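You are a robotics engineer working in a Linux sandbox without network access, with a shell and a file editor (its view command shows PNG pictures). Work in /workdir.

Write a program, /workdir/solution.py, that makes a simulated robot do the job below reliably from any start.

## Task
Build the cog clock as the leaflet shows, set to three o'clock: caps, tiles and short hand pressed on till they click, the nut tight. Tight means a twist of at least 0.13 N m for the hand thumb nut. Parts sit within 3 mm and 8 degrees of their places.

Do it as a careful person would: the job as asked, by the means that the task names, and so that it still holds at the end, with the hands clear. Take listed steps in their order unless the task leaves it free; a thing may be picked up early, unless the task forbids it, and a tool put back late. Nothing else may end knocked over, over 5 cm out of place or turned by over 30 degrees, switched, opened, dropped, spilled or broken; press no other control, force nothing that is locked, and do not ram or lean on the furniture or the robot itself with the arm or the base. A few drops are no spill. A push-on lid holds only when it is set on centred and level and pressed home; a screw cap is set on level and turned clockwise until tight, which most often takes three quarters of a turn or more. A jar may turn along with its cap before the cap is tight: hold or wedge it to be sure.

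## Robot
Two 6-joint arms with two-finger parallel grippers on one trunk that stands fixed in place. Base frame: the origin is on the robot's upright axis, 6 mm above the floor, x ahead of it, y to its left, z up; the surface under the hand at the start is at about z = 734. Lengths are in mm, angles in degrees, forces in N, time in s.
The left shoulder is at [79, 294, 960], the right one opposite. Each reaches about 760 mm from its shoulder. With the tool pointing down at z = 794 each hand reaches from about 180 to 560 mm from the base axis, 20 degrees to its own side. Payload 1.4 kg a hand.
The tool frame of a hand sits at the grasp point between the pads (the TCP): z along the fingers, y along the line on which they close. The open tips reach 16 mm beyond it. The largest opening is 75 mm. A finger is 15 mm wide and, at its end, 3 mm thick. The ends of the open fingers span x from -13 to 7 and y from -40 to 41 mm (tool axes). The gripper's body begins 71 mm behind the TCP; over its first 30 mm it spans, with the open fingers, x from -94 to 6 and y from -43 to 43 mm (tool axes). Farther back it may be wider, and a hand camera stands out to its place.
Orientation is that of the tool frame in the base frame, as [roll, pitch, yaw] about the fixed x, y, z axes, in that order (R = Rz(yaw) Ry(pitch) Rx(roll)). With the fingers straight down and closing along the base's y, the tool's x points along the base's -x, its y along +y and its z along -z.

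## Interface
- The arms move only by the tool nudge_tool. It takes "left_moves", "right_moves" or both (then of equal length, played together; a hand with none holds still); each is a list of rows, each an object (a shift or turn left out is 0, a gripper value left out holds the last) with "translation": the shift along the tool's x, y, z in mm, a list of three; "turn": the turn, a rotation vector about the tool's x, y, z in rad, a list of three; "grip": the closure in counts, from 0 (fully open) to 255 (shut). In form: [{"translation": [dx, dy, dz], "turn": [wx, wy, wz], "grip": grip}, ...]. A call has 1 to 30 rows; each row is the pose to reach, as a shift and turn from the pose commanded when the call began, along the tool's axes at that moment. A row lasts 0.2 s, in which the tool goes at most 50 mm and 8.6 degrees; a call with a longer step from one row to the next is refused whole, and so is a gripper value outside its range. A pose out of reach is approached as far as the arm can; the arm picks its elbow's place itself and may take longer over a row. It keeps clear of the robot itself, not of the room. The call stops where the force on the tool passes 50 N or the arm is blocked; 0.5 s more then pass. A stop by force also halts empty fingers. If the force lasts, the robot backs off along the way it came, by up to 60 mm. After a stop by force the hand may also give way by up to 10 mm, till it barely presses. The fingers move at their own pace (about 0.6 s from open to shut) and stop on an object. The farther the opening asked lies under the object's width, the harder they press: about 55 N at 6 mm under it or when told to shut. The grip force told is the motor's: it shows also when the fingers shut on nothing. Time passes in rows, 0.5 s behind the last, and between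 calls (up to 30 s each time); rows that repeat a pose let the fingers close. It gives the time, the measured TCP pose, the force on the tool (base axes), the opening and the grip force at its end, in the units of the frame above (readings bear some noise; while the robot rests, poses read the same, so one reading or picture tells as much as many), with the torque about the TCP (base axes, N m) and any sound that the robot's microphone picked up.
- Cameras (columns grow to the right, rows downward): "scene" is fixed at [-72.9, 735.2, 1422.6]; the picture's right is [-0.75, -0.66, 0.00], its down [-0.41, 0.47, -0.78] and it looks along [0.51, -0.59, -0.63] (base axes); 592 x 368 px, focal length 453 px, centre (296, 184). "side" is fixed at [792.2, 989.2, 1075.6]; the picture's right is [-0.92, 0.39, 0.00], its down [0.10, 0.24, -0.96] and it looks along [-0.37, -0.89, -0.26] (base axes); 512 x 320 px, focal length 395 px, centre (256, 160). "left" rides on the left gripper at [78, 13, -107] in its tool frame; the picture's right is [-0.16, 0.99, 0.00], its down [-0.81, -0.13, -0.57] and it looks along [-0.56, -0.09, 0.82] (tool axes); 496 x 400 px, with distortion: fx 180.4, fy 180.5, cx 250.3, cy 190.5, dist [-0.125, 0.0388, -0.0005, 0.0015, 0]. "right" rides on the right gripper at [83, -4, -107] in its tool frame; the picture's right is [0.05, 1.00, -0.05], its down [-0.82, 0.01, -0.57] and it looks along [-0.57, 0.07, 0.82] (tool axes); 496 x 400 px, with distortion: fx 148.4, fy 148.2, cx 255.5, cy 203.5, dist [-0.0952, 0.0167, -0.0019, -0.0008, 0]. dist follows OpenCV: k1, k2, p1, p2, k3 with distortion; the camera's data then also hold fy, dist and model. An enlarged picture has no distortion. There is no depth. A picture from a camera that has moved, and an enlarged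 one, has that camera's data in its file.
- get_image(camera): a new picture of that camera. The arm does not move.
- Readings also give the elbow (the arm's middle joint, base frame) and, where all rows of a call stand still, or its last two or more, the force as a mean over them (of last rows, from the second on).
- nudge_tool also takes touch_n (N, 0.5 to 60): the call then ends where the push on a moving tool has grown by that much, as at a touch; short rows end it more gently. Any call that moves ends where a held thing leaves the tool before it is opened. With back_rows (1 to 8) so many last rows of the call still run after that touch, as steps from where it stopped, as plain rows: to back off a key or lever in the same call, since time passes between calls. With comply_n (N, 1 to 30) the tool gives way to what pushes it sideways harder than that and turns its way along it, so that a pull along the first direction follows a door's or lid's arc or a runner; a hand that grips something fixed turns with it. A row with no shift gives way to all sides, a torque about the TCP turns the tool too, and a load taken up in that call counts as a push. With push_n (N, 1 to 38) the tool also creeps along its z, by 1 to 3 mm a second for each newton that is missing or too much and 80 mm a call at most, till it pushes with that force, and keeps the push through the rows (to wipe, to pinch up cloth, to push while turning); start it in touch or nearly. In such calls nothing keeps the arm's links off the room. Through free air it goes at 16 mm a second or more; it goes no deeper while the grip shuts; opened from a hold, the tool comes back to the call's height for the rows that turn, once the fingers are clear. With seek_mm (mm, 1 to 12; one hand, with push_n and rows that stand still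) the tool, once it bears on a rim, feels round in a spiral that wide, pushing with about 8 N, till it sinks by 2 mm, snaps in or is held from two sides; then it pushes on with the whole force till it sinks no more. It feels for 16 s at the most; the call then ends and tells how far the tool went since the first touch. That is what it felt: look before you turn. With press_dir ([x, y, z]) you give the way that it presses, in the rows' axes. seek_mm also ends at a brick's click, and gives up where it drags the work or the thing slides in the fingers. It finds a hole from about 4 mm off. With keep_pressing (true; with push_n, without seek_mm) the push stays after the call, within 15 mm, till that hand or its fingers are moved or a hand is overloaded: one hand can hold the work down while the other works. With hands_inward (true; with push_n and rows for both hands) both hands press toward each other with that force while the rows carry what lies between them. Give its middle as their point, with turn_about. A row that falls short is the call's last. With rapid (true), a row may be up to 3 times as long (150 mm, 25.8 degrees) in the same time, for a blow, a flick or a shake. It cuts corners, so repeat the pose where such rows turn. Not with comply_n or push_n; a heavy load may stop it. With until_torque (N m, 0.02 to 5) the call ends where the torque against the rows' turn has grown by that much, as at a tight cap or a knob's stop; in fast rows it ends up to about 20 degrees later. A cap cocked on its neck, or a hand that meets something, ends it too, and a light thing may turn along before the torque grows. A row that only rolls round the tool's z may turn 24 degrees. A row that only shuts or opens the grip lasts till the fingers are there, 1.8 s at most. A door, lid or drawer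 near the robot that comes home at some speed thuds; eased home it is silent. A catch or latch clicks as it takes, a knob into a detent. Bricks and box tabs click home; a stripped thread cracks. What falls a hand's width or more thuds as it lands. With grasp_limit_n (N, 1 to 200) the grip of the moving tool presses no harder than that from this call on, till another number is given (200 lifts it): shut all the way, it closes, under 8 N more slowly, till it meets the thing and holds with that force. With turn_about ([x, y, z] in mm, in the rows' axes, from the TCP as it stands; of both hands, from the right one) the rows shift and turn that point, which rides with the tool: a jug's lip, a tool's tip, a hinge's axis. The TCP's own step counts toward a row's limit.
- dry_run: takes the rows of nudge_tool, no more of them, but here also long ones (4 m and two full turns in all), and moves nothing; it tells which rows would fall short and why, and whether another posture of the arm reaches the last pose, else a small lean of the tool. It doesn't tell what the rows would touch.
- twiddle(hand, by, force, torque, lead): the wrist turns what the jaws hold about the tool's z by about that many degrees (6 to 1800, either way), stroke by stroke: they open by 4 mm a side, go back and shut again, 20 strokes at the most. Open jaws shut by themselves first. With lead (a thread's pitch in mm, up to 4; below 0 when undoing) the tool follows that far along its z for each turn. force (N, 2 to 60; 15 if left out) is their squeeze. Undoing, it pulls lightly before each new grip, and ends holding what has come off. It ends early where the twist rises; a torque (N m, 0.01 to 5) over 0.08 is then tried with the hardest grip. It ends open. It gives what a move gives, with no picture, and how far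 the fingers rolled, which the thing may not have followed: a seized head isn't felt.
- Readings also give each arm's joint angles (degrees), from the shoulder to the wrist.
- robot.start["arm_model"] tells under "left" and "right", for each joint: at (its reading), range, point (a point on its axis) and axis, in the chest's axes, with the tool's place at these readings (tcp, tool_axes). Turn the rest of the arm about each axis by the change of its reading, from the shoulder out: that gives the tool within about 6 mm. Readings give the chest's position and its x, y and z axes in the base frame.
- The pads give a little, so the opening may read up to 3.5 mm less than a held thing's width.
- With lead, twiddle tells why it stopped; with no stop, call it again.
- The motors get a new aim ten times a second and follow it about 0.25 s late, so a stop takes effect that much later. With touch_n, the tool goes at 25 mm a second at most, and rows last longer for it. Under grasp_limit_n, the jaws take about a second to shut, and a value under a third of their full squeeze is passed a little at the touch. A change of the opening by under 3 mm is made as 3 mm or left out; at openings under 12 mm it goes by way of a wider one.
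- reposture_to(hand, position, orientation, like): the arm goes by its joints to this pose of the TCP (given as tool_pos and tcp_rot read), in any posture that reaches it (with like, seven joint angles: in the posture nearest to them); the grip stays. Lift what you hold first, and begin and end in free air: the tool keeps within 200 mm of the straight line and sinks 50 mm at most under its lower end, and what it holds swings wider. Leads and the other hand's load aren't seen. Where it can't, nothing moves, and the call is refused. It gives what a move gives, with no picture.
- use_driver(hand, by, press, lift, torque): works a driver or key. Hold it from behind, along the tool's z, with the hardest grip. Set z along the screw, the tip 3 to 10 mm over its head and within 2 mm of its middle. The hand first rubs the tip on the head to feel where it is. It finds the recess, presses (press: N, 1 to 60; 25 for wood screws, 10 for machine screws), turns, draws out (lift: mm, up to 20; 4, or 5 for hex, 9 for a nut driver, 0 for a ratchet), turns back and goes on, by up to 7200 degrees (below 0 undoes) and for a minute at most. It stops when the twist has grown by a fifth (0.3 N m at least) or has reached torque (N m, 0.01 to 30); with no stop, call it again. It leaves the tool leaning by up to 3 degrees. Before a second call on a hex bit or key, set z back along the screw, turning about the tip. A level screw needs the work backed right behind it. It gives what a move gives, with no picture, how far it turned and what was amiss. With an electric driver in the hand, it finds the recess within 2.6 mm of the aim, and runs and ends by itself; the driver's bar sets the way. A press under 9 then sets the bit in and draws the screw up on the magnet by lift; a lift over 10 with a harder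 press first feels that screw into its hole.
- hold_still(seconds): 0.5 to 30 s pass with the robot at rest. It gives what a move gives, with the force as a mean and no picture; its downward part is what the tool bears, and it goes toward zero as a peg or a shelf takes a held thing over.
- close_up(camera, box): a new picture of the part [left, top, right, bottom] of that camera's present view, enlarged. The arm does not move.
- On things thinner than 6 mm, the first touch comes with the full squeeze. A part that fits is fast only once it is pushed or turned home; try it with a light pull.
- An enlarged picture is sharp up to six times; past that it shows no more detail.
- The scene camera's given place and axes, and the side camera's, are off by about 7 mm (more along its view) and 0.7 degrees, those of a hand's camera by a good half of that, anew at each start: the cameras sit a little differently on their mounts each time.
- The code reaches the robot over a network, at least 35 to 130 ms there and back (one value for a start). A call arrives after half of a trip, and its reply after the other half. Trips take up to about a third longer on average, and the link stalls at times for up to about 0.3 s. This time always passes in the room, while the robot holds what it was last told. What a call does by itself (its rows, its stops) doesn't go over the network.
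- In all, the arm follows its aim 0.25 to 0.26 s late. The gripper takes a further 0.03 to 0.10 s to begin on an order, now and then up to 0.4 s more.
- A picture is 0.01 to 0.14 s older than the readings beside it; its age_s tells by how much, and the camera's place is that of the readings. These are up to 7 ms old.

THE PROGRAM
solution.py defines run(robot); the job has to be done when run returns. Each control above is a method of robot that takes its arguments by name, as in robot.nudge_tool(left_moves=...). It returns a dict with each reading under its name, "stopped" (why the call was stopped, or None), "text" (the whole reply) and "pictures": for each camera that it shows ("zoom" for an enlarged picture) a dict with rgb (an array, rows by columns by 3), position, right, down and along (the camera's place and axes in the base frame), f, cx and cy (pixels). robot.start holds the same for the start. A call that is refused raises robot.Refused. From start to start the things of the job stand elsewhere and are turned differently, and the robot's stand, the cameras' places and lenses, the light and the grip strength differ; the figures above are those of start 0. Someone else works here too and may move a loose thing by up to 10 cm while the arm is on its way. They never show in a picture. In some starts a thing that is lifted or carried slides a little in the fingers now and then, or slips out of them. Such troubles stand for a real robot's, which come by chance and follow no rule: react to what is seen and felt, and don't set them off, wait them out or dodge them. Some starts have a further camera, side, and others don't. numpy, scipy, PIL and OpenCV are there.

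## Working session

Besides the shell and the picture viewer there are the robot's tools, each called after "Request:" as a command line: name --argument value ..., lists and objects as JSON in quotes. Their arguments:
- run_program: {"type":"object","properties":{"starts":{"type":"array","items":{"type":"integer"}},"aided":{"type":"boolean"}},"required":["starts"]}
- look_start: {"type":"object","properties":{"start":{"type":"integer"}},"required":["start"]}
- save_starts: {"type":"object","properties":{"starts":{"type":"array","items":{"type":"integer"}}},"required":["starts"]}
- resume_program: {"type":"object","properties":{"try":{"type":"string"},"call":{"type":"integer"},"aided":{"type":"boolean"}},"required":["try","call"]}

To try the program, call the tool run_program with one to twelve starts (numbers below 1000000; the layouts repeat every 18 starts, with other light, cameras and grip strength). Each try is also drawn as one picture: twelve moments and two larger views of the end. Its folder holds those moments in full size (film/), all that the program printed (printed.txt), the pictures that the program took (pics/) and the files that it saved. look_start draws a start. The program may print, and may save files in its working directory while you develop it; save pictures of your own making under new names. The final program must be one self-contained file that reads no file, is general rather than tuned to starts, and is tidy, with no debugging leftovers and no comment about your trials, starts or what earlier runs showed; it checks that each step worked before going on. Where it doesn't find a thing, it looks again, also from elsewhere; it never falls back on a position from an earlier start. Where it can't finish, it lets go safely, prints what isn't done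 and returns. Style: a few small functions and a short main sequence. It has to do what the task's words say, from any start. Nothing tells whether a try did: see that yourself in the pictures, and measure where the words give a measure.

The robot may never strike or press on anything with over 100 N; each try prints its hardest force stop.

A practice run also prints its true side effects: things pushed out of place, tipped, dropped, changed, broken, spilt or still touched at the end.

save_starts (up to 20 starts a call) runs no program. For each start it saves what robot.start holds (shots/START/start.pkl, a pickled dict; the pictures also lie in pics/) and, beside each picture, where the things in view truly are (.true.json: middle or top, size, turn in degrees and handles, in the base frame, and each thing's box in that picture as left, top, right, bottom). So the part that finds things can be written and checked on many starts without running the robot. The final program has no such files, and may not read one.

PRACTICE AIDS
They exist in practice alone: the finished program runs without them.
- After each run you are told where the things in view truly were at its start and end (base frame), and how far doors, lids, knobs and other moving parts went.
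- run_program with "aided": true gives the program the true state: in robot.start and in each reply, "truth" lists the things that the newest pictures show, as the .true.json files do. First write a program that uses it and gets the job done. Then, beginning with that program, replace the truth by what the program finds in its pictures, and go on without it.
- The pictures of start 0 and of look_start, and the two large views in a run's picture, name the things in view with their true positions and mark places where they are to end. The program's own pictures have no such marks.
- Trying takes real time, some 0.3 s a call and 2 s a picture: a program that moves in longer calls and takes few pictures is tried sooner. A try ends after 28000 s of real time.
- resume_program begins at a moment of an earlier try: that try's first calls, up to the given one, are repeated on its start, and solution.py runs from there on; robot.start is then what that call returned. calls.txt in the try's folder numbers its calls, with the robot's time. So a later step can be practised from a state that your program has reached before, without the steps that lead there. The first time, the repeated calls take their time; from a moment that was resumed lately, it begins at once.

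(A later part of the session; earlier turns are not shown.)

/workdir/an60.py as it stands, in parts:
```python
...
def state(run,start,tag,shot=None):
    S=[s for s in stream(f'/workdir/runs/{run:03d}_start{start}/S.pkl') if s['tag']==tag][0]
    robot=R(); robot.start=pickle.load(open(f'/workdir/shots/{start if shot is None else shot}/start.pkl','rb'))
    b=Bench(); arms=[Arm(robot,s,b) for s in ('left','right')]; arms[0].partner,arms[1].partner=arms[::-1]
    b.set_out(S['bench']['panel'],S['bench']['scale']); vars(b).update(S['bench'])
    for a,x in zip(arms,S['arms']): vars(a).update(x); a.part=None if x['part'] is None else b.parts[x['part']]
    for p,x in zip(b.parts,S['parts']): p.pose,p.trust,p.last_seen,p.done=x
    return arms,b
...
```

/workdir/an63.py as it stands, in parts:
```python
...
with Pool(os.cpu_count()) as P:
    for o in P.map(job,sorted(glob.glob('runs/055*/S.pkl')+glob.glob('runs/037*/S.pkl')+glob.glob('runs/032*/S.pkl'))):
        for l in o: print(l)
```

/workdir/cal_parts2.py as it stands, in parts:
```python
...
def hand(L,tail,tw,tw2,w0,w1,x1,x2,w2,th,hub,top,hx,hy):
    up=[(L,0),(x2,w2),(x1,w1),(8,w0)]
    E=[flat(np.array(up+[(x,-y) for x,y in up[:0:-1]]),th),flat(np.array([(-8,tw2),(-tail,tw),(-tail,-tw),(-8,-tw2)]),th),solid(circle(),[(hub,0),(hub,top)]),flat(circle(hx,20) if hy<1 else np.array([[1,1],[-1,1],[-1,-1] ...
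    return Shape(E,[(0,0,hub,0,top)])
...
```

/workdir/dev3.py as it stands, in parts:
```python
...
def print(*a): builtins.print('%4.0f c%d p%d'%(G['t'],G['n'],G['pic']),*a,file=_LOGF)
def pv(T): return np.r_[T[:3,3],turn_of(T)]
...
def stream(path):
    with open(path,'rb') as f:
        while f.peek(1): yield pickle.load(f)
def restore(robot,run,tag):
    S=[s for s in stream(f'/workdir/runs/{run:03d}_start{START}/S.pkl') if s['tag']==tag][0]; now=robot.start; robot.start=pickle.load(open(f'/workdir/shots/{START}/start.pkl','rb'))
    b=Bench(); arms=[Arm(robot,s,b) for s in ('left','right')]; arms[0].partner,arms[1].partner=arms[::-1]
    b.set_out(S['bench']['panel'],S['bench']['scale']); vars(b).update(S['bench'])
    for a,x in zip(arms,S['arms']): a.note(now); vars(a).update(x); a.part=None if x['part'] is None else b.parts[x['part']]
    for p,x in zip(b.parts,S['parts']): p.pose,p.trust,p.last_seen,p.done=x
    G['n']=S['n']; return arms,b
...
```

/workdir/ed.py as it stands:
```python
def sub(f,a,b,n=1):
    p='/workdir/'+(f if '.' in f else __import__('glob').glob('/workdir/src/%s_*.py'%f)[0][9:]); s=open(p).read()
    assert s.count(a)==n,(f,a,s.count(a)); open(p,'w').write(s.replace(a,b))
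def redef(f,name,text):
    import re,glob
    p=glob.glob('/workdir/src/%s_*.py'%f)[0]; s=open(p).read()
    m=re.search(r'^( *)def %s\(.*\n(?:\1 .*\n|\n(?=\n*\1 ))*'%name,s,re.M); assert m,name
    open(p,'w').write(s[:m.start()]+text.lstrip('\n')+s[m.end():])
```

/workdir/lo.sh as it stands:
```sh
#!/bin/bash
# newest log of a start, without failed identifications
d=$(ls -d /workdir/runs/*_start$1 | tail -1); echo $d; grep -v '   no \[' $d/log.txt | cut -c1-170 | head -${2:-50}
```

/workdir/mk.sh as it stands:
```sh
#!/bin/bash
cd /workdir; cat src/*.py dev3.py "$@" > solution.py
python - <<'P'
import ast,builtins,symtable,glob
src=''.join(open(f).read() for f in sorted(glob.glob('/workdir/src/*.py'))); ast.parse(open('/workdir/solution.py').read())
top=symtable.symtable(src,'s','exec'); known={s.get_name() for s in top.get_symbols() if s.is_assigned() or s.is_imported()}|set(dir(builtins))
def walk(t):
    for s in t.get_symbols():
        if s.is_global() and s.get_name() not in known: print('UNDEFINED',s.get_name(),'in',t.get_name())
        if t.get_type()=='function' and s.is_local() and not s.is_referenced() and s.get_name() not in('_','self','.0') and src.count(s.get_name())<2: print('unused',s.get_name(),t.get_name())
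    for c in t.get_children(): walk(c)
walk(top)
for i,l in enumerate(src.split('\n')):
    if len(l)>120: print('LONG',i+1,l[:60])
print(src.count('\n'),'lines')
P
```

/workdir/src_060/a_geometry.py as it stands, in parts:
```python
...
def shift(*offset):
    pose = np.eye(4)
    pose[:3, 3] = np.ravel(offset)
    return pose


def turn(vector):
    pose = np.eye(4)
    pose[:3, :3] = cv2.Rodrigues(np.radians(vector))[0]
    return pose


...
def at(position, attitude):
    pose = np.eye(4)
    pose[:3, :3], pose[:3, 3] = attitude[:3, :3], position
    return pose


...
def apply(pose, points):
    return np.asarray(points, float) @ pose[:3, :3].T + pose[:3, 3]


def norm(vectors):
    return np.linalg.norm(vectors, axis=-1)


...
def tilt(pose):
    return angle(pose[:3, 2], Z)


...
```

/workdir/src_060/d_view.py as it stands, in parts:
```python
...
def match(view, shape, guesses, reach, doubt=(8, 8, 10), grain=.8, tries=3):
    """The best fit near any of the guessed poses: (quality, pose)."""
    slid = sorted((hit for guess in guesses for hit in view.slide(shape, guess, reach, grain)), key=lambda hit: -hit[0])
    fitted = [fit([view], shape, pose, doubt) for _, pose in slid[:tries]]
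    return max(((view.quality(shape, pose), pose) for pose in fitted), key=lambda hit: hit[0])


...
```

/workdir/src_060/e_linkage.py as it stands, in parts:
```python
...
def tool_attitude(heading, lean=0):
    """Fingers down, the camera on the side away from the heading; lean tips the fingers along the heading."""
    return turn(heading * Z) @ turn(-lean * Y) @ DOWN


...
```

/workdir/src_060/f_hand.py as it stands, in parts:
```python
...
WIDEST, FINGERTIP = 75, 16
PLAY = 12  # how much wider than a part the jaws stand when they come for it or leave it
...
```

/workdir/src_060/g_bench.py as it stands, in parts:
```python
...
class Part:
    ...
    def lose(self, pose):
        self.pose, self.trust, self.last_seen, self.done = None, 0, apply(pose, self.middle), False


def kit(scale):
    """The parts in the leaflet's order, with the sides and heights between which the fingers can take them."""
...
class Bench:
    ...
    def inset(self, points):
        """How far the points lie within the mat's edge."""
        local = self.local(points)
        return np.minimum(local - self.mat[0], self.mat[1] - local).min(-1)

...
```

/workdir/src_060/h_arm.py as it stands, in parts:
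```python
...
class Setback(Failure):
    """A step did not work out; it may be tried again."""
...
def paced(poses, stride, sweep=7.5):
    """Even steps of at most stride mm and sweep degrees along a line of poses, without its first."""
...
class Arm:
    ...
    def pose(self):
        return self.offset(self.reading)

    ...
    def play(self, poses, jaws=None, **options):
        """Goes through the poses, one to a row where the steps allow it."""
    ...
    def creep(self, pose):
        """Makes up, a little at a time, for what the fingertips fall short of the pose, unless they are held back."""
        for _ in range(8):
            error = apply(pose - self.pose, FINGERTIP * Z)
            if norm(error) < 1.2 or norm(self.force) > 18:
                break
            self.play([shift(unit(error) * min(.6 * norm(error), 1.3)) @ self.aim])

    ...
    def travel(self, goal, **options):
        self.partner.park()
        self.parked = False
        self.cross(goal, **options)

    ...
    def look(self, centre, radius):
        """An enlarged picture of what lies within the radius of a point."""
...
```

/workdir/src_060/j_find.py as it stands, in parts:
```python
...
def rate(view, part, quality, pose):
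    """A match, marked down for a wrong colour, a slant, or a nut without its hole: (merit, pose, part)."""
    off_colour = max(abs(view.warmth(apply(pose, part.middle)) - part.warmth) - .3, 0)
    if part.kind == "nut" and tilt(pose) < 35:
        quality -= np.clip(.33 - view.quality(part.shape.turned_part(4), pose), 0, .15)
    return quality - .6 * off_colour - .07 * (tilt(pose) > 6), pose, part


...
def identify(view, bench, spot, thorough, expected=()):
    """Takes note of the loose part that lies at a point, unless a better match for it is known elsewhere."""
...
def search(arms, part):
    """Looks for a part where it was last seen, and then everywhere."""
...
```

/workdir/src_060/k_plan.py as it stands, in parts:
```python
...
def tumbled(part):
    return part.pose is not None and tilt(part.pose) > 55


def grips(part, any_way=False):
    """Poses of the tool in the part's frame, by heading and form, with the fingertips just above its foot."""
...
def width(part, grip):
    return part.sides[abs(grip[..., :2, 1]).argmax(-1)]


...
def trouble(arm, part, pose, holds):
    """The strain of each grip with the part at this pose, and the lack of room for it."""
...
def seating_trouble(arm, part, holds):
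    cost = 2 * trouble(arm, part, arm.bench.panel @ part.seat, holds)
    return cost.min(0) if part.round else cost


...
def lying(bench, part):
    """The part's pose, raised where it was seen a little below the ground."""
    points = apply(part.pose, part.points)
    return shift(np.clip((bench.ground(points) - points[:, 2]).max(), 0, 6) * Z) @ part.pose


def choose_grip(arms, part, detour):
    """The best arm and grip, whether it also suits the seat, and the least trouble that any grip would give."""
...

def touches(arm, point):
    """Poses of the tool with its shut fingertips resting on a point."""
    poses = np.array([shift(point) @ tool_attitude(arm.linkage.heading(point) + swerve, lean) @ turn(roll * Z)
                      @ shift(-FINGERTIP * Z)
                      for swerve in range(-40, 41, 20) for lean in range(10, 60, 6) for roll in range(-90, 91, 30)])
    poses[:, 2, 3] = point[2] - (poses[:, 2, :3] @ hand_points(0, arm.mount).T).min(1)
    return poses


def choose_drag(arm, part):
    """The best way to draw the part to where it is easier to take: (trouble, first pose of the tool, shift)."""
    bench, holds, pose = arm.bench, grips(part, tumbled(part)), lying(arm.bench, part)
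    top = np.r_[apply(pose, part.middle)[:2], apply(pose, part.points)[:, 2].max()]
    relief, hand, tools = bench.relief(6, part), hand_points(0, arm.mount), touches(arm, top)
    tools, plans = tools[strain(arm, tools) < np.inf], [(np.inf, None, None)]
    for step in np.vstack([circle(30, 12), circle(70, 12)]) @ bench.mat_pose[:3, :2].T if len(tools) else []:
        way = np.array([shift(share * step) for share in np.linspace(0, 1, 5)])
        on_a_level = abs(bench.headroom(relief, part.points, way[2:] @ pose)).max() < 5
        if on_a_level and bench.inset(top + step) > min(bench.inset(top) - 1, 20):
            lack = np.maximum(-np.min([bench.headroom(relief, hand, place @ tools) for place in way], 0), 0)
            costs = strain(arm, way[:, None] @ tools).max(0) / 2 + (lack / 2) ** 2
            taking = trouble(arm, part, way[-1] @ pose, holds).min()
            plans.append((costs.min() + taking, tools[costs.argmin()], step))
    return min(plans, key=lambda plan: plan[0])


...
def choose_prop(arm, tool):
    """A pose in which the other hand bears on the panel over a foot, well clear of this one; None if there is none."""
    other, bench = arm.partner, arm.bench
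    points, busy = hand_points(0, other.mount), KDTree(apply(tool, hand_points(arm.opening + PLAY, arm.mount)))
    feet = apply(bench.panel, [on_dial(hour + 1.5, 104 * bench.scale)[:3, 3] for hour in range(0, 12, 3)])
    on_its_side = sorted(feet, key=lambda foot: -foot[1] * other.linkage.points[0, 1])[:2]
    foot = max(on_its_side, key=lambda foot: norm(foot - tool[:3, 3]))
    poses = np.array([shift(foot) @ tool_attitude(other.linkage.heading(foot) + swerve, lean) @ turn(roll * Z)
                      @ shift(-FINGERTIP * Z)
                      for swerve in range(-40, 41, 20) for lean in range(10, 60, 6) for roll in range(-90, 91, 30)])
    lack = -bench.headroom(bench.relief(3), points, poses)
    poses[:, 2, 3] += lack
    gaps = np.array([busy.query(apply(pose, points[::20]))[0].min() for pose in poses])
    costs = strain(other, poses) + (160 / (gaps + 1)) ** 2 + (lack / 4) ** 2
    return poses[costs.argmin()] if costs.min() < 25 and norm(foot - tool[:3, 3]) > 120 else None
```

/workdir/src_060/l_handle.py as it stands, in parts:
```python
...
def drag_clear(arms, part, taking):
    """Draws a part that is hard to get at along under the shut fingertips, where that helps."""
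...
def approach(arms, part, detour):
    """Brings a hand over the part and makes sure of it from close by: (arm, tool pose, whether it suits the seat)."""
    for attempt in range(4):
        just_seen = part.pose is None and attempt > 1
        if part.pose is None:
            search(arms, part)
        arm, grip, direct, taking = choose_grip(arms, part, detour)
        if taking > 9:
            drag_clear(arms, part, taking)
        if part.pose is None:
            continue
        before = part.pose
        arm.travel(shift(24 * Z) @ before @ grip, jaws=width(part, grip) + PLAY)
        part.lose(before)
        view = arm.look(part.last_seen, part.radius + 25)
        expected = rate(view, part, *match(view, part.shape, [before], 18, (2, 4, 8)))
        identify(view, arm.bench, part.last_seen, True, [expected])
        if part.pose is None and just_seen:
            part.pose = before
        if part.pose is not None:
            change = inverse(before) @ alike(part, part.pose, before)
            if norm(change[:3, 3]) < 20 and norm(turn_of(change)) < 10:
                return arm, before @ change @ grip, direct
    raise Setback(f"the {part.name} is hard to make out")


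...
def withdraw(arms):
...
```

View /workdir/v/b.png

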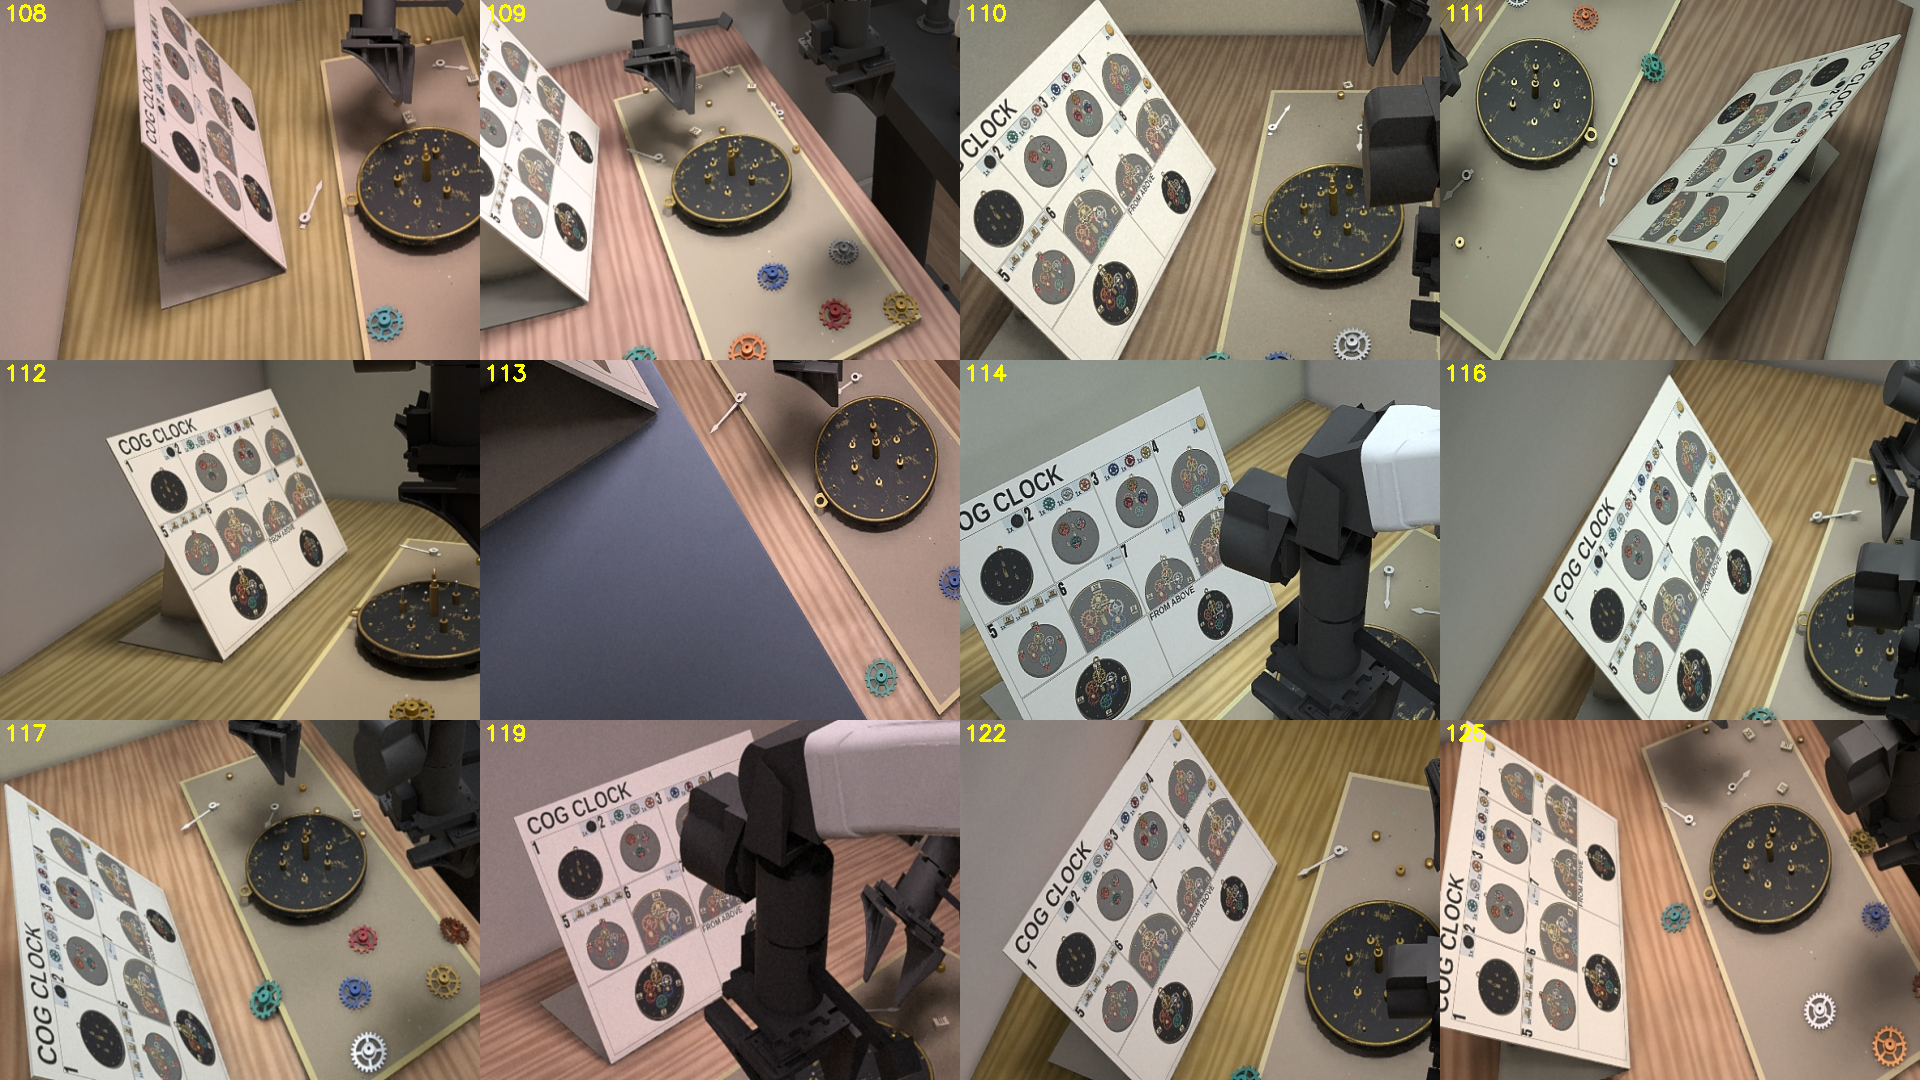

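```bash
cd /workdir && cat > an64.py <<'P'
from an60 import *
import os
from multiprocessing import Pool
names=[p.name for p in kit(1)]
def job(f):
    run,start=int(f[5:8]),int(f.split('start')[1].split('/')[0]); out=[]
    for s in stream(f):
        if s['tag'] in names:
            arms,b=state(run,start,s['tag'],start%18); p=b.parts[names.index(s['tag'])]; row=[]; bad=False
            for d in ((10,-9,11),(8,9,-9),(-10,-9,11)):
                for a,m in zip(arms,((82,10,-106),(82,0,-106))): a.mount=at(np.add(m,d),a.mount)
                seat=min(seating_trouble(a,p,grips(p)).min()/2 for a in arms); c=dr=0
                if p.pose is not None:
                    G=grips(p,tumbled(p)); P=lying(b,p); c=min(trouble(a,p,P,G).min() for a in arms)
                    if c>9: dr=choose_drag(min(arms,key=lambda a:norm(p.pose[:3,3]-a.linkage.points[0])),p)[0]
                row.append('seat %.1f take %.1f drag %.1f'%(seat,c,dr)); bad|=seat>5 or c>7
            if bad: out.append('L%d %s: '%(start%18,p.name)+' | '.join(row))
    return out
cv2.setNumThreads(1)
F={int(f.split('start')[1].split('/')[0])%18:f for f in sorted(glob.glob('runs/032*/S.pkl')+glob.glob('runs/037*/S.pkl')+glob.glob('runs/042*/S.pkl')+glob.glob('runs/055*/S.pkl')+glob.glob('runs/060*/S.pkl'))}
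print(len(F))
P=np.array([pv(next(stream(f))['arms'][1]['mount']) for f in glob.glob('runs/0[3-6]*/S.pkl') if os.path.getsize(f)]); print(P.mean(0),P.std(0))
with Pool(2) as P:
    for o in P.map(job,[F[k] for k in sorted(F)]):
        for l in o: print(l)
P
time OMP_NUM_THREADS=1 OPENBLAS_NUM_THREADS=1 python an64.py
```

```text
18
[  83.63   -8.69 -106.64  -31.12  -28.27   80.6 ] [4.04 3.87 3.64 2.59 3.19 3.36]
L0 long hand: seat 0.1 take 157.1 drag 21.2 | seat 0.1 take 16.0 drag 7.5 | seat 0.1 take 63.7 drag 7.5
L2 tile XII: seat 6.5 take 0.2 drag 0.0 | seat 5.0 take 0.2 drag 0.0 | seat 5.0 take 0.2 drag 0.0
real	5m2.047s
user	7m55.143s
sys	1m7.914s
```

```bash
cd /workdir && cat > an65.py <<'P'
from an60 import *
arms,b=state(55,90,'long hand'); a=arms[0]; p=b.parts[14]; P0=p.pose
for m in((92,1,-95),(90,10,-100),(88,18,-100)):
  a.mount=at(m,a.mount); p.pose=P0
  for k in range(4):
    t=choose_grip(arms,p,4)[3]; c,T,s=choose_drag(a,p); print(m,p.pose[:2,3].round(),'taking %.1f drag %.1f'%(t,c),s)
    if not(t>9 and c<t-1): break
    p.pose=shift(s)@p.pose
P
python an65.py
cat > t37.py <<'P'
def main(robot):
    arms,b=restore(robot,55,'teal cog')
    for i in (0,6,7,11,15,13):
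        p=b.parts[i]; old=p.pose[:3,3]; drag_clear(arms,p,99); want=p.last_seen; search(arms,p); print('MOVED',p.name,'asked',(want-old)[:2],'got',(p.pose[:3,3]-old)[:2],'tilt',tilt(p.pose))
    withdraw(arms)
P
./mk.sh t37.py
```

```text
(92, 1, -95) [719. 171.] taking 164.1 drag 22.0 [-3.66 72.38  0.  ]
(92, 1, -95) [716. 243.] taking 19.8 drag 6.5 [-16.87  26.08  -0.  ]
(92, 1, -95) [699. 269.] taking 4.6 drag 5.5 [-3.66 72.38  0.  ]
(90, 10, -100) [719. 171.] taking 42.4 drag 10.9 [-3.66 72.38  0.  ]
(90, 10, -100) [716. 243.] taking 8.7 drag 6.5 [-16.87  26.08  -0.  ]
(88, 18, -100) [719. 171.] taking 37.2 drag 8.7 [-3.66 72.38  0.  ]
(88, 18, -100) [716. 243.] taking 6.5 drag 6.1 [-16.87  26.08  -0.  ]
1766 lines
```

Request:
resume_program --try "055_start90" --call 110

```text
start 90: the program ran to its end; ended at 284 s after 51 calls; force stops 0; side effects: none; picture: runs/061_start90/film.png
truly, at the start (base frame, mm): copper cog wheel middle [356.0, 362.0, 751.0], turned 98.0 degrees; silver cog wheel middle [398.0, 511.0, 751.0], turned 24.0 degrees; teal cog wheel middle [601.0, 396.0, 751.0], turned 64.0 degrees; gold cog wheel middle [353.0, 183.0, 751.0], turned -18.0 degrees; red cog wheel middle [336.0, 463.0, 751.0], turned 99.0 degrees; blue cog wheel middle [609.0, 528.0, 751.0], turned -113.0 degrees; long clock hand middle [700.0, 146.0, 738.0], turned -111.0 degrees; arbor cap middle [568.0, -163.0, 751.0], turned 42.0 degrees; arbor cap middle [373.0, -29.0, 751.0], turned -169.0 degrees; arbor cap middle [450.0, -207.0, 751.0], turned -81.0 degrees; number twelve tile middle [516.0, 4.0, 750.0], turned -74.0 degrees; number three tile middle [380.0, -74.0, 750.0], turned 6.0 degrees; number six tile middle [347.0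, 65.0, 744.0], turned -94.0 degrees; number nine tile middle [533.0, -199.0, 750.0], turned 155.0 degrees; short clock hand middle [415.0, -123.0, 750.0], turned 162.0 degrees; hand thumb nut middle [531.0, -45.0, 750.0], turned -170.0 degrees
truly, at the end (base frame, mm): copper cog wheel middle [356.0, 362.0, 751.0], turned 98.0 degrees; silver cog wheel middle [398.0, 511.0, 751.0], turned 24.0 degrees; teal cog wheel middle [540.0, 394.0, 751.0], turned 64.0 degrees; gold cog wheel middle [353.0, 183.0, 751.0], turned -18.0 degrees; red cog wheel middle [336.0, 463.0, 751.0], turned 99.0 degrees; blue cog wheel middle [609.0, 528.0, 751.0], turned -113.0 degrees; long clock hand middle [700.0, 146.0, 738.0], turned -111.0 degrees; arbor cap middle [568.0, -163.0, 751.0], turned 42.0 degrees; arbor cap middle [374.0, -5.0, 751.0], turned -172.0 degrees; arbor cap middle [436.0, -219.0, 742.0], turned -80.0 degrees; number twelve tile middle [516.0, 4.0, 750.0], turned -74.0 degrees; number three tile middle [383.0, -46.0, 750.0], turned 7.0 degrees; number six tile middle [347.0, 65.0, 744.0], turned -93.0 degrees; number nine tile middle [533.0, -199.0, 750.0], turned 155.0 degrees; short clock hand middle [418.0, -146.0, 750.0], turned 162.0 degrees; hand thumb nut middle [535.0, -43.0, 750.0], turned -174.0 degrees
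```

```bash
cd /workdir && ./lo.sh 90 200 | grep -E "MOVED|DRAG|creep|!|Trying|Error|END" | head -30
```

```text
   0 c110 p-1  DRAG left 0.4 [-72.4  -3.7  -0. ] (22, array([-9.5, 64. , 53.6, 40.4, 90. , -0. ]))
 171 c114 p-1   creep [-1.2 -0.7  2.9] 2 [-0.5 -0.5  0.3] F [-10.4  -1.6   0.3]
 180 c118 p1 MOVED teal cog asked [-72.4  -3.7] got [-61.3  -1.5] tilt 0.2957262040423648
 180 c118 p1  DRAG right 0.1 [-31.   -1.6  -0. ] (10, array([12.5, 40.9, 97. , 32.1, 90. ,  0. ]))
 195 c123 p1   creep [-1.2 -1.5  2.3] 2 [-0.8 -0.6  0.6] F [-2.9 -1.2  2. ]
 201 c127 p3 MOVED cap at 4 asked [-31.   -1.6] got [-12.   -9.1] tilt 90.32253733373544
 201 c127 p3  DRAG right 0.1 [-1.6 31.   0. ] (10, array([40.3, 42.8, 93.4, 33.7, 90. ,  0. ]))
 214 c131 p3   creep [-0.8 -0.5  3. ] 2 [-0.2 -0.4  0.4] F [-2.  -1.   1.7]
 221 c135 p5 MOVED cap at 8 asked [-1.6 31. ] got [ 1.7 25.7] tilt 0.22223897226570008
 221 c135 p5  DRAG right 0.3 [-1.6 31.   0. ] (10, array([ 34.4,  38.9, 100.8,  30.3,  90. ,   0. ]))
 230 c139 p5   creep [-0.7 -1.1  2.3] 2 [-0.4 -0.   0.5] F [-3.7 -3.5  1.6]
 237 c143 p7 MOVED tile III asked [-1.5 31. ] got [ 1.6 30. ] tilt 0.35097364865634006
 237 c143 p7  DRAG right 0.3 [-60.9 -39.4  -0. ] (16, array([ 30.1,  65. ,  51.9,  47.1,  90.7, -27.7]))
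 250 c148 p7   creep [-2.1  0.3  3. ] 3 [0.2 0.4 0. ] F [-7.1 -3.   1.1]
 259 c153 p10 MOVED nut asked [-60.8 -39.3] got [2.1 1.2] tilt 0.24908909337570806
 259 c153 p10  DRAG right 0.1 [  1.6 -31.   -0. ] (10, array([23.5, 43. , 93.7, 33.3, 90. ,  0. ]))
 272 c156 p10   creep [-0.4 -0.2  2. ] 1 [-0.4 -0.5  0.8] F [-1.8 -0.2  2.8]
 279 c160 p12 MOVED short hand asked [  1.6 -31. ] got [  2.1 -21.6] tilt 0.12591069515466535
 284 c161 p12 END real 148 s, in calls 112, cpu 36 rss 152 panel moved [0. 0. 0.]
```

```bash
cd /workdir && cat > e63.py <<'P'
from ed import *
redef('l','drag_clear','''def look_closely(arm, part):
    """Finds a loose part anew from just above it; its pose is None afterwards if it was not made out."""
    before = part.pose
    part.lose(before)
    view = arm.look(part.last_seen, part.radius + 25)
    expected = rate(view, part, *match(view, part.shape, [before], 18, (2, 4, 8)))
    identify(view, arm.bench, part.last_seen, True, [expected])


def drag(arm, part, tool, step):
    """Draws a part along under the shut fingertips, unless it turns out to lie elsewhere."""
    planned = apply(lying(arm.bench, part), part.middle)
    arm.travel(shift(20 * Z) @ tool, jaws=0)
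    look_closely(arm, part)
    error = 0 * Z if part.pose is None else apply(part.pose, part.middle) - planned
    if norm(error) < 12:
        touch = shift(error + 2 * Z) @ tool
        arm.play(paced([arm.aim, shift(10 * Z) @ touch, touch], 4))
        arm.creep(touch)
        arm.play(paced([shift(offset) @ arm.aim for offset in (0 * Z, -6 * Z, step - 6 * Z, step + 20 * Z)], 4))
        part.lose(shift(planned + step))
        part.missed.clear()


def drag_clear(arms, part, taking):
    """Draws a part that is hard to get at to a better place, and tells whether there is one."""
    arm = min(arms, key=lambda arm: norm(part.pose[:3, 3] - arm.linkage.points[0]))
    cost, tool, step = choose_drag(arm, part)
    if cost < taking - 1:
        drag(arm, part, tool, step)
    elif taking == np.inf:
        part.lose(part.pose)
        raise Setback(f"the {part.name} is out of reach")
    return cost < taking - 1
''')
sub('l','''        if taking > 9:
            drag_clear(arms, part, taking)
        if part.pose is None:
            continue
''','''        if taking > 9 and drag_clear(arms, part, taking):
            continue
''')
sub('l','''jaws=width(part, grip) + PLAY)
        part.lose(before)
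        view = arm.look(part.last_seen, part.radius + 25)
        expected = rate(view, part, *match(view, part.shape, [before], 18, (2, 4, 8)))
        identify(view, arm.bench, part.last_seen, True, [expected])
''','''jaws=width(part, grip) + PLAY)
        look_closely(arm, part)
''')
sub('k','''        if on_a_level and bench.inset(top + step) > min(bench.inset(top) - 1, 20):
''','''        if on_a_level and bench.inset(top + step) > (20 if bench.inset(top) > -5 else bench.inset(top) - 1):
''')
P
python e63.py && ./mk.sh && sed -n '/^def look_closely/,/^def lifting/p' src/l_handle.py | tail -26
cat > t37.py <<'P'
def main(robot):
    arms,b=restore(robot,55,'teal cog')
    for i in (6,8,15,14):
        p=b.parts[i]; old=p.pose[:3,3]; drag_clear(arms,p,99); want=p.last_seen
        if p.pose is None: search(arms,p)
        print('MOVED',p.name,'asked',(want-old)[:2],'got',(p.pose[:3,3]-old)[:2],'tilt %.0f'%tilt(p.pose))
    withdraw(arms)
P
./mk.sh t37.py
```

```text
1781 lines
        raise Setback(f"the {part.name} is out of reach")
    return cost < taking - 1


def approach(arms, part, detour):
    """Brings a hand over the part and makes sure of it from close by: (arm, tool pose, whether it suits the seat)."""
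    for attempt in range(4):
        just_seen = part.pose is None and attempt > 1
        if part.pose is None:
            search(arms, part)
        arm, grip, direct, taking = choose_grip(arms, part, detour)
        if taking > 9 and drag_clear(arms, part, taking):
            continue
        before = part.pose
        arm.travel(shift(24 * Z) @ before @ grip, jaws=width(part, grip) + PLAY)
        look_closely(arm, part)
        if part.pose is None and just_seen:
            part.pose = before
        if part.pose is not None:
            change = inverse(before) @ alike(part, part.pose, before)
            if norm(change[:3, 3]) < 20 and norm(turn_of(change)) < 10:
                return arm, before @ change @ grip, direct
    raise Setback(f"the {part.name} is hard to make out")


def lifting(arm):
1781 lines
```

Request:
resume_program --try "055_start90" --call 110

```text
start 90: the program ran to its end; ended at 266 s after 44 calls; force stops 0; side effects: none; picture: runs/062_start90/film.png
truly, at the start (base frame, mm): copper cog wheel middle [356.0, 362.0, 751.0], turned 98.0 degrees; silver cog wheel middle [398.0, 511.0, 751.0], turned 24.0 degrees; teal cog wheel middle [601.0, 396.0, 751.0], turned 64.0 degrees; gold cog wheel middle [353.0, 183.0, 751.0], turned -18.0 degrees; red cog wheel middle [336.0, 463.0, 751.0], turned 99.0 degrees; blue cog wheel middle [609.0, 528.0, 751.0], turned -113.0 degrees; long clock hand middle [700.0, 146.0, 738.0], turned -111.0 degrees; arbor cap middle [568.0, -163.0, 751.0], turned 42.0 degrees; arbor cap middle [373.0, -29.0, 751.0], turned -169.0 degrees; arbor cap middle [450.0, -207.0, 751.0], turned -81.0 degrees; number twelve tile middle [516.0, 4.0, 750.0], turned -74.0 degrees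; number three tile middle [380.0, -74.0, 750.0], turned 6.0 degrees; number six tile middle [347.0, 65.0, 744.0], turned -94.0 degrees; number nine tile middle [533.0, -199.0, 750.0], turned 155.0 degrees; short clock hand middle [415.0, -123.0, 750.0], turned 162.0 degrees; hand thumb nut middle [531.0, -45.0, 750.0], turned -170.0 degrees
truly, at the end (base frame, mm): copper cog wheel middle [356.0, 362.0, 751.0], turned 98.0 degrees; silver cog wheel middle [398.0, 511.0, 751.0], turned 24.0 degrees; teal cog wheel middle [601.0, 396.0, 751.0], turned 64.0 degrees; gold cog wheel middle [353.0, 183.0, 751.0], turned -18.0 degrees; red cog wheel middle [336.0, 463.0, 751.0], turned 99.0 degrees; blue cog wheel middle [609.0, 528.0, 751.0], turned -113.0 degrees; long clock hand middle [702.0, 215.0, 738.0], turned -110.0 degrees; arbor cap middle [556.0, -168.0, 753.0], turned 106.0 degrees; arbor cap middle [373.0, -29.0, 751.0], turned -169.0 degrees; arbor cap middle [442.0, -189.0, 751.0], turned -82.0 degrees; number twelve tile middle [516.0, 4.0, 750.0], turned -74.0 degrees; number three tile middle [380.0, -74.0, 750.0], turned 6.0 degrees; number six tile middle [347.0, 65.0, 744.0], turned -94.0 degrees; number nine tile middle [533.0, -199.0, 750.0], turned 155.0 degrees; short clock hand middle [415.0, -123.0, 750.0], turned 162.0 degrees; hand thumb nut middle [533.0, -45.0, 750.0], turned -170.0 degrees
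```

```bash
cd /workdir && ./lo.sh 90 200 | grep -E "MOVED|DRAG|creep| id |!|Trying|Error|END" | head -30
```

```text
   0 c110 p-1  DRAG right 0.1 [-16.9  26.1  -0. ] (10, array([12.5, 40.9, 97. , 32.1, 90. ,  0. ]))
 171 c113 p0   id cap at 4 [ 452. -212.] z-3.7 tilt 3 ( cap at 4 0.46 cap at 4 0.46 )
 178 c117 p0   creep [-0.8 -0.9  2.1] 3 [-0.7 -0.6 -0.5] F [-4.8 -1.4  1.1]
 184 c121 p2   id cap at 4 [ 444. -192.] z-6.2 tilt 0 ( cap at 4 0.60 nut 0.12 )
 184 c121 p2 MOVED cap at 4 asked [-16.8  26.1] got [-9.2 20.5] tilt 0
 184 c121 p2  DRAG right 0.2 [-72.4  -3.7  -0. ] (16, array([14.4, 63. , 55. , 45.9, 90. ,  0. ]))
 192 c123 p3   id cap at 12 [ 571. -169.] z-2.9 tilt 0 ( cap at 12 0.52 cap at 12 0.52 )
 198 c128 p3   creep [-1.9 -0.6  3.3] 4 [ 1.   0.2 -0.6] F [-3.5 -0.4  0.5]
 207 c132 p5   id cap at 12 [ 562. -170.] z-2.3 tilt 91 ( cap at 12 0.36 cap at 12 0.27 )
 207 c132 p5 MOVED cap at 12 asked [-72.1  -3.7] got [-8.5 -1.5] tilt 91
 207 c132 p5  DRAG right 0.3 [-60.9 -39.4  -0. ] (16, array([ 30.1,  65. ,  51.9,  47.1,  90.7, -27.7]))
 218 c134 p6   id nut [534. -49.] z-2.7 tilt 0 ( nut 0.52 nut 0.52 )
 222 c137 p6   creep [-1.4 -0.4  3.2] 2 [-0.1  0.1  0.3] F [-8.9 -4.   1. ]
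 231 c141 p8   id nut [537. -50.] z-4.5 tilt 0 ( nut 0.59 cap at 12 0.28 )
 231 c141 p8 MOVED nut asked [-60.8 -39.3] got [0.6 0.2] tilt 0
 231 c141 p8  DRAG left 7.5 [-3.7 72.4  0. ] (40, array([ 10.9,  75.7,  43.6,  22.4, 102.6,  75.5]))
 242 c144 p9   id long hand [719. 172.] z-10.1 tilt 1 ( long hand 0.48 long hand 0.48 )
 251 c149 p9   creep [-1.4 -1.7  2.8] 4 [ 1.  -0.5 -0.3] F [ 4.8 -1.7  0.3]
 260 c153 p11   id long hand [722. 239.] z-9.5 tilt 1 ( long hand 0.57 short hand 0.31 )
 260 c153 p11 MOVED long hand asked [-3.7 72.4] got [ 2.5 68.5] tilt 1
 266 c154 p11 END real 109 s, in calls 82, cpu 27 rss 151 panel moved [0. 0. 0.]
```

```bash
cd /workdir && cat > e64.py <<'P'
from ed import *
sub('l','''        drag(arm, part, tool, step)
    elif taking == np.inf:
        part.lose(part.pose)
        raise Setback(f"the {part.name} is out of reach")
''','''        drag(arm, part, tool, step)
''')
sub('l','''        if taking > 9 and drag_clear(arms, part, taking):
            continue
        before = part.pose
''','''        if taking > 9 and attempt < 2 and drag_clear(arms, part, taking):
            continue
        before = part.pose
        if taking == np.inf:
            part.lose(before)
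            raise Setback(f"the {part.name} is out of reach")
''')
sub('l','''    for attempt in range(4):
        just_seen''','''    for attempt in range(5):
        just_seen''')
redef('k','touches','''def touches(arm, point):
    """Poses of the tool with its shut fingertips at a point."""
    heading = arm.linkage.heading(point)
    return np.array([shift(point) @ tool_attitude(heading + swerve, lean) @ turn(roll * Z) @ shift(-FINGERTIP * Z)
                     for swerve in range(-40, 41, 20) for lean in range(10, 60, 6) for roll in range(-90, 91, 30)])
''')
sub('k','''    tools, plans = tools[strain''','''    tools[:, 2, 3] = top[2] - (tools[:, 2, :3] @ hand.T).min(1)
    tools, plans = tools[strain''')
sub('k','''    poses = np.array([shift(foot) @ tool_attitude(other.linkage.heading(foot) + swerve, lean) @ turn(roll * Z)
                      @ shift(-FINGERTIP * Z)
                      for swerve in range(-40, 41, 20) for lean in range(10, 60, 6) for roll in range(-90, 91, 30)])
''','''    poses = touches(other, foot)
''')
P
python e64.py && ./mk.sh && python an65.py | head -3; cp -r src src_063
```

```text
1778 lines
(92, 1, -95) [719. 171.] taking 164.1 drag 22.0 [-3.66 72.38  0.  ]
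(92, 1, -95) [716. 243.] taking 19.8 drag 6.5 [-16.87  26.08  -0.  ]
(92, 1, -95) [699. 269.] taking 4.6 drag 5.5 [-3.66 72.38  0.  ]
```

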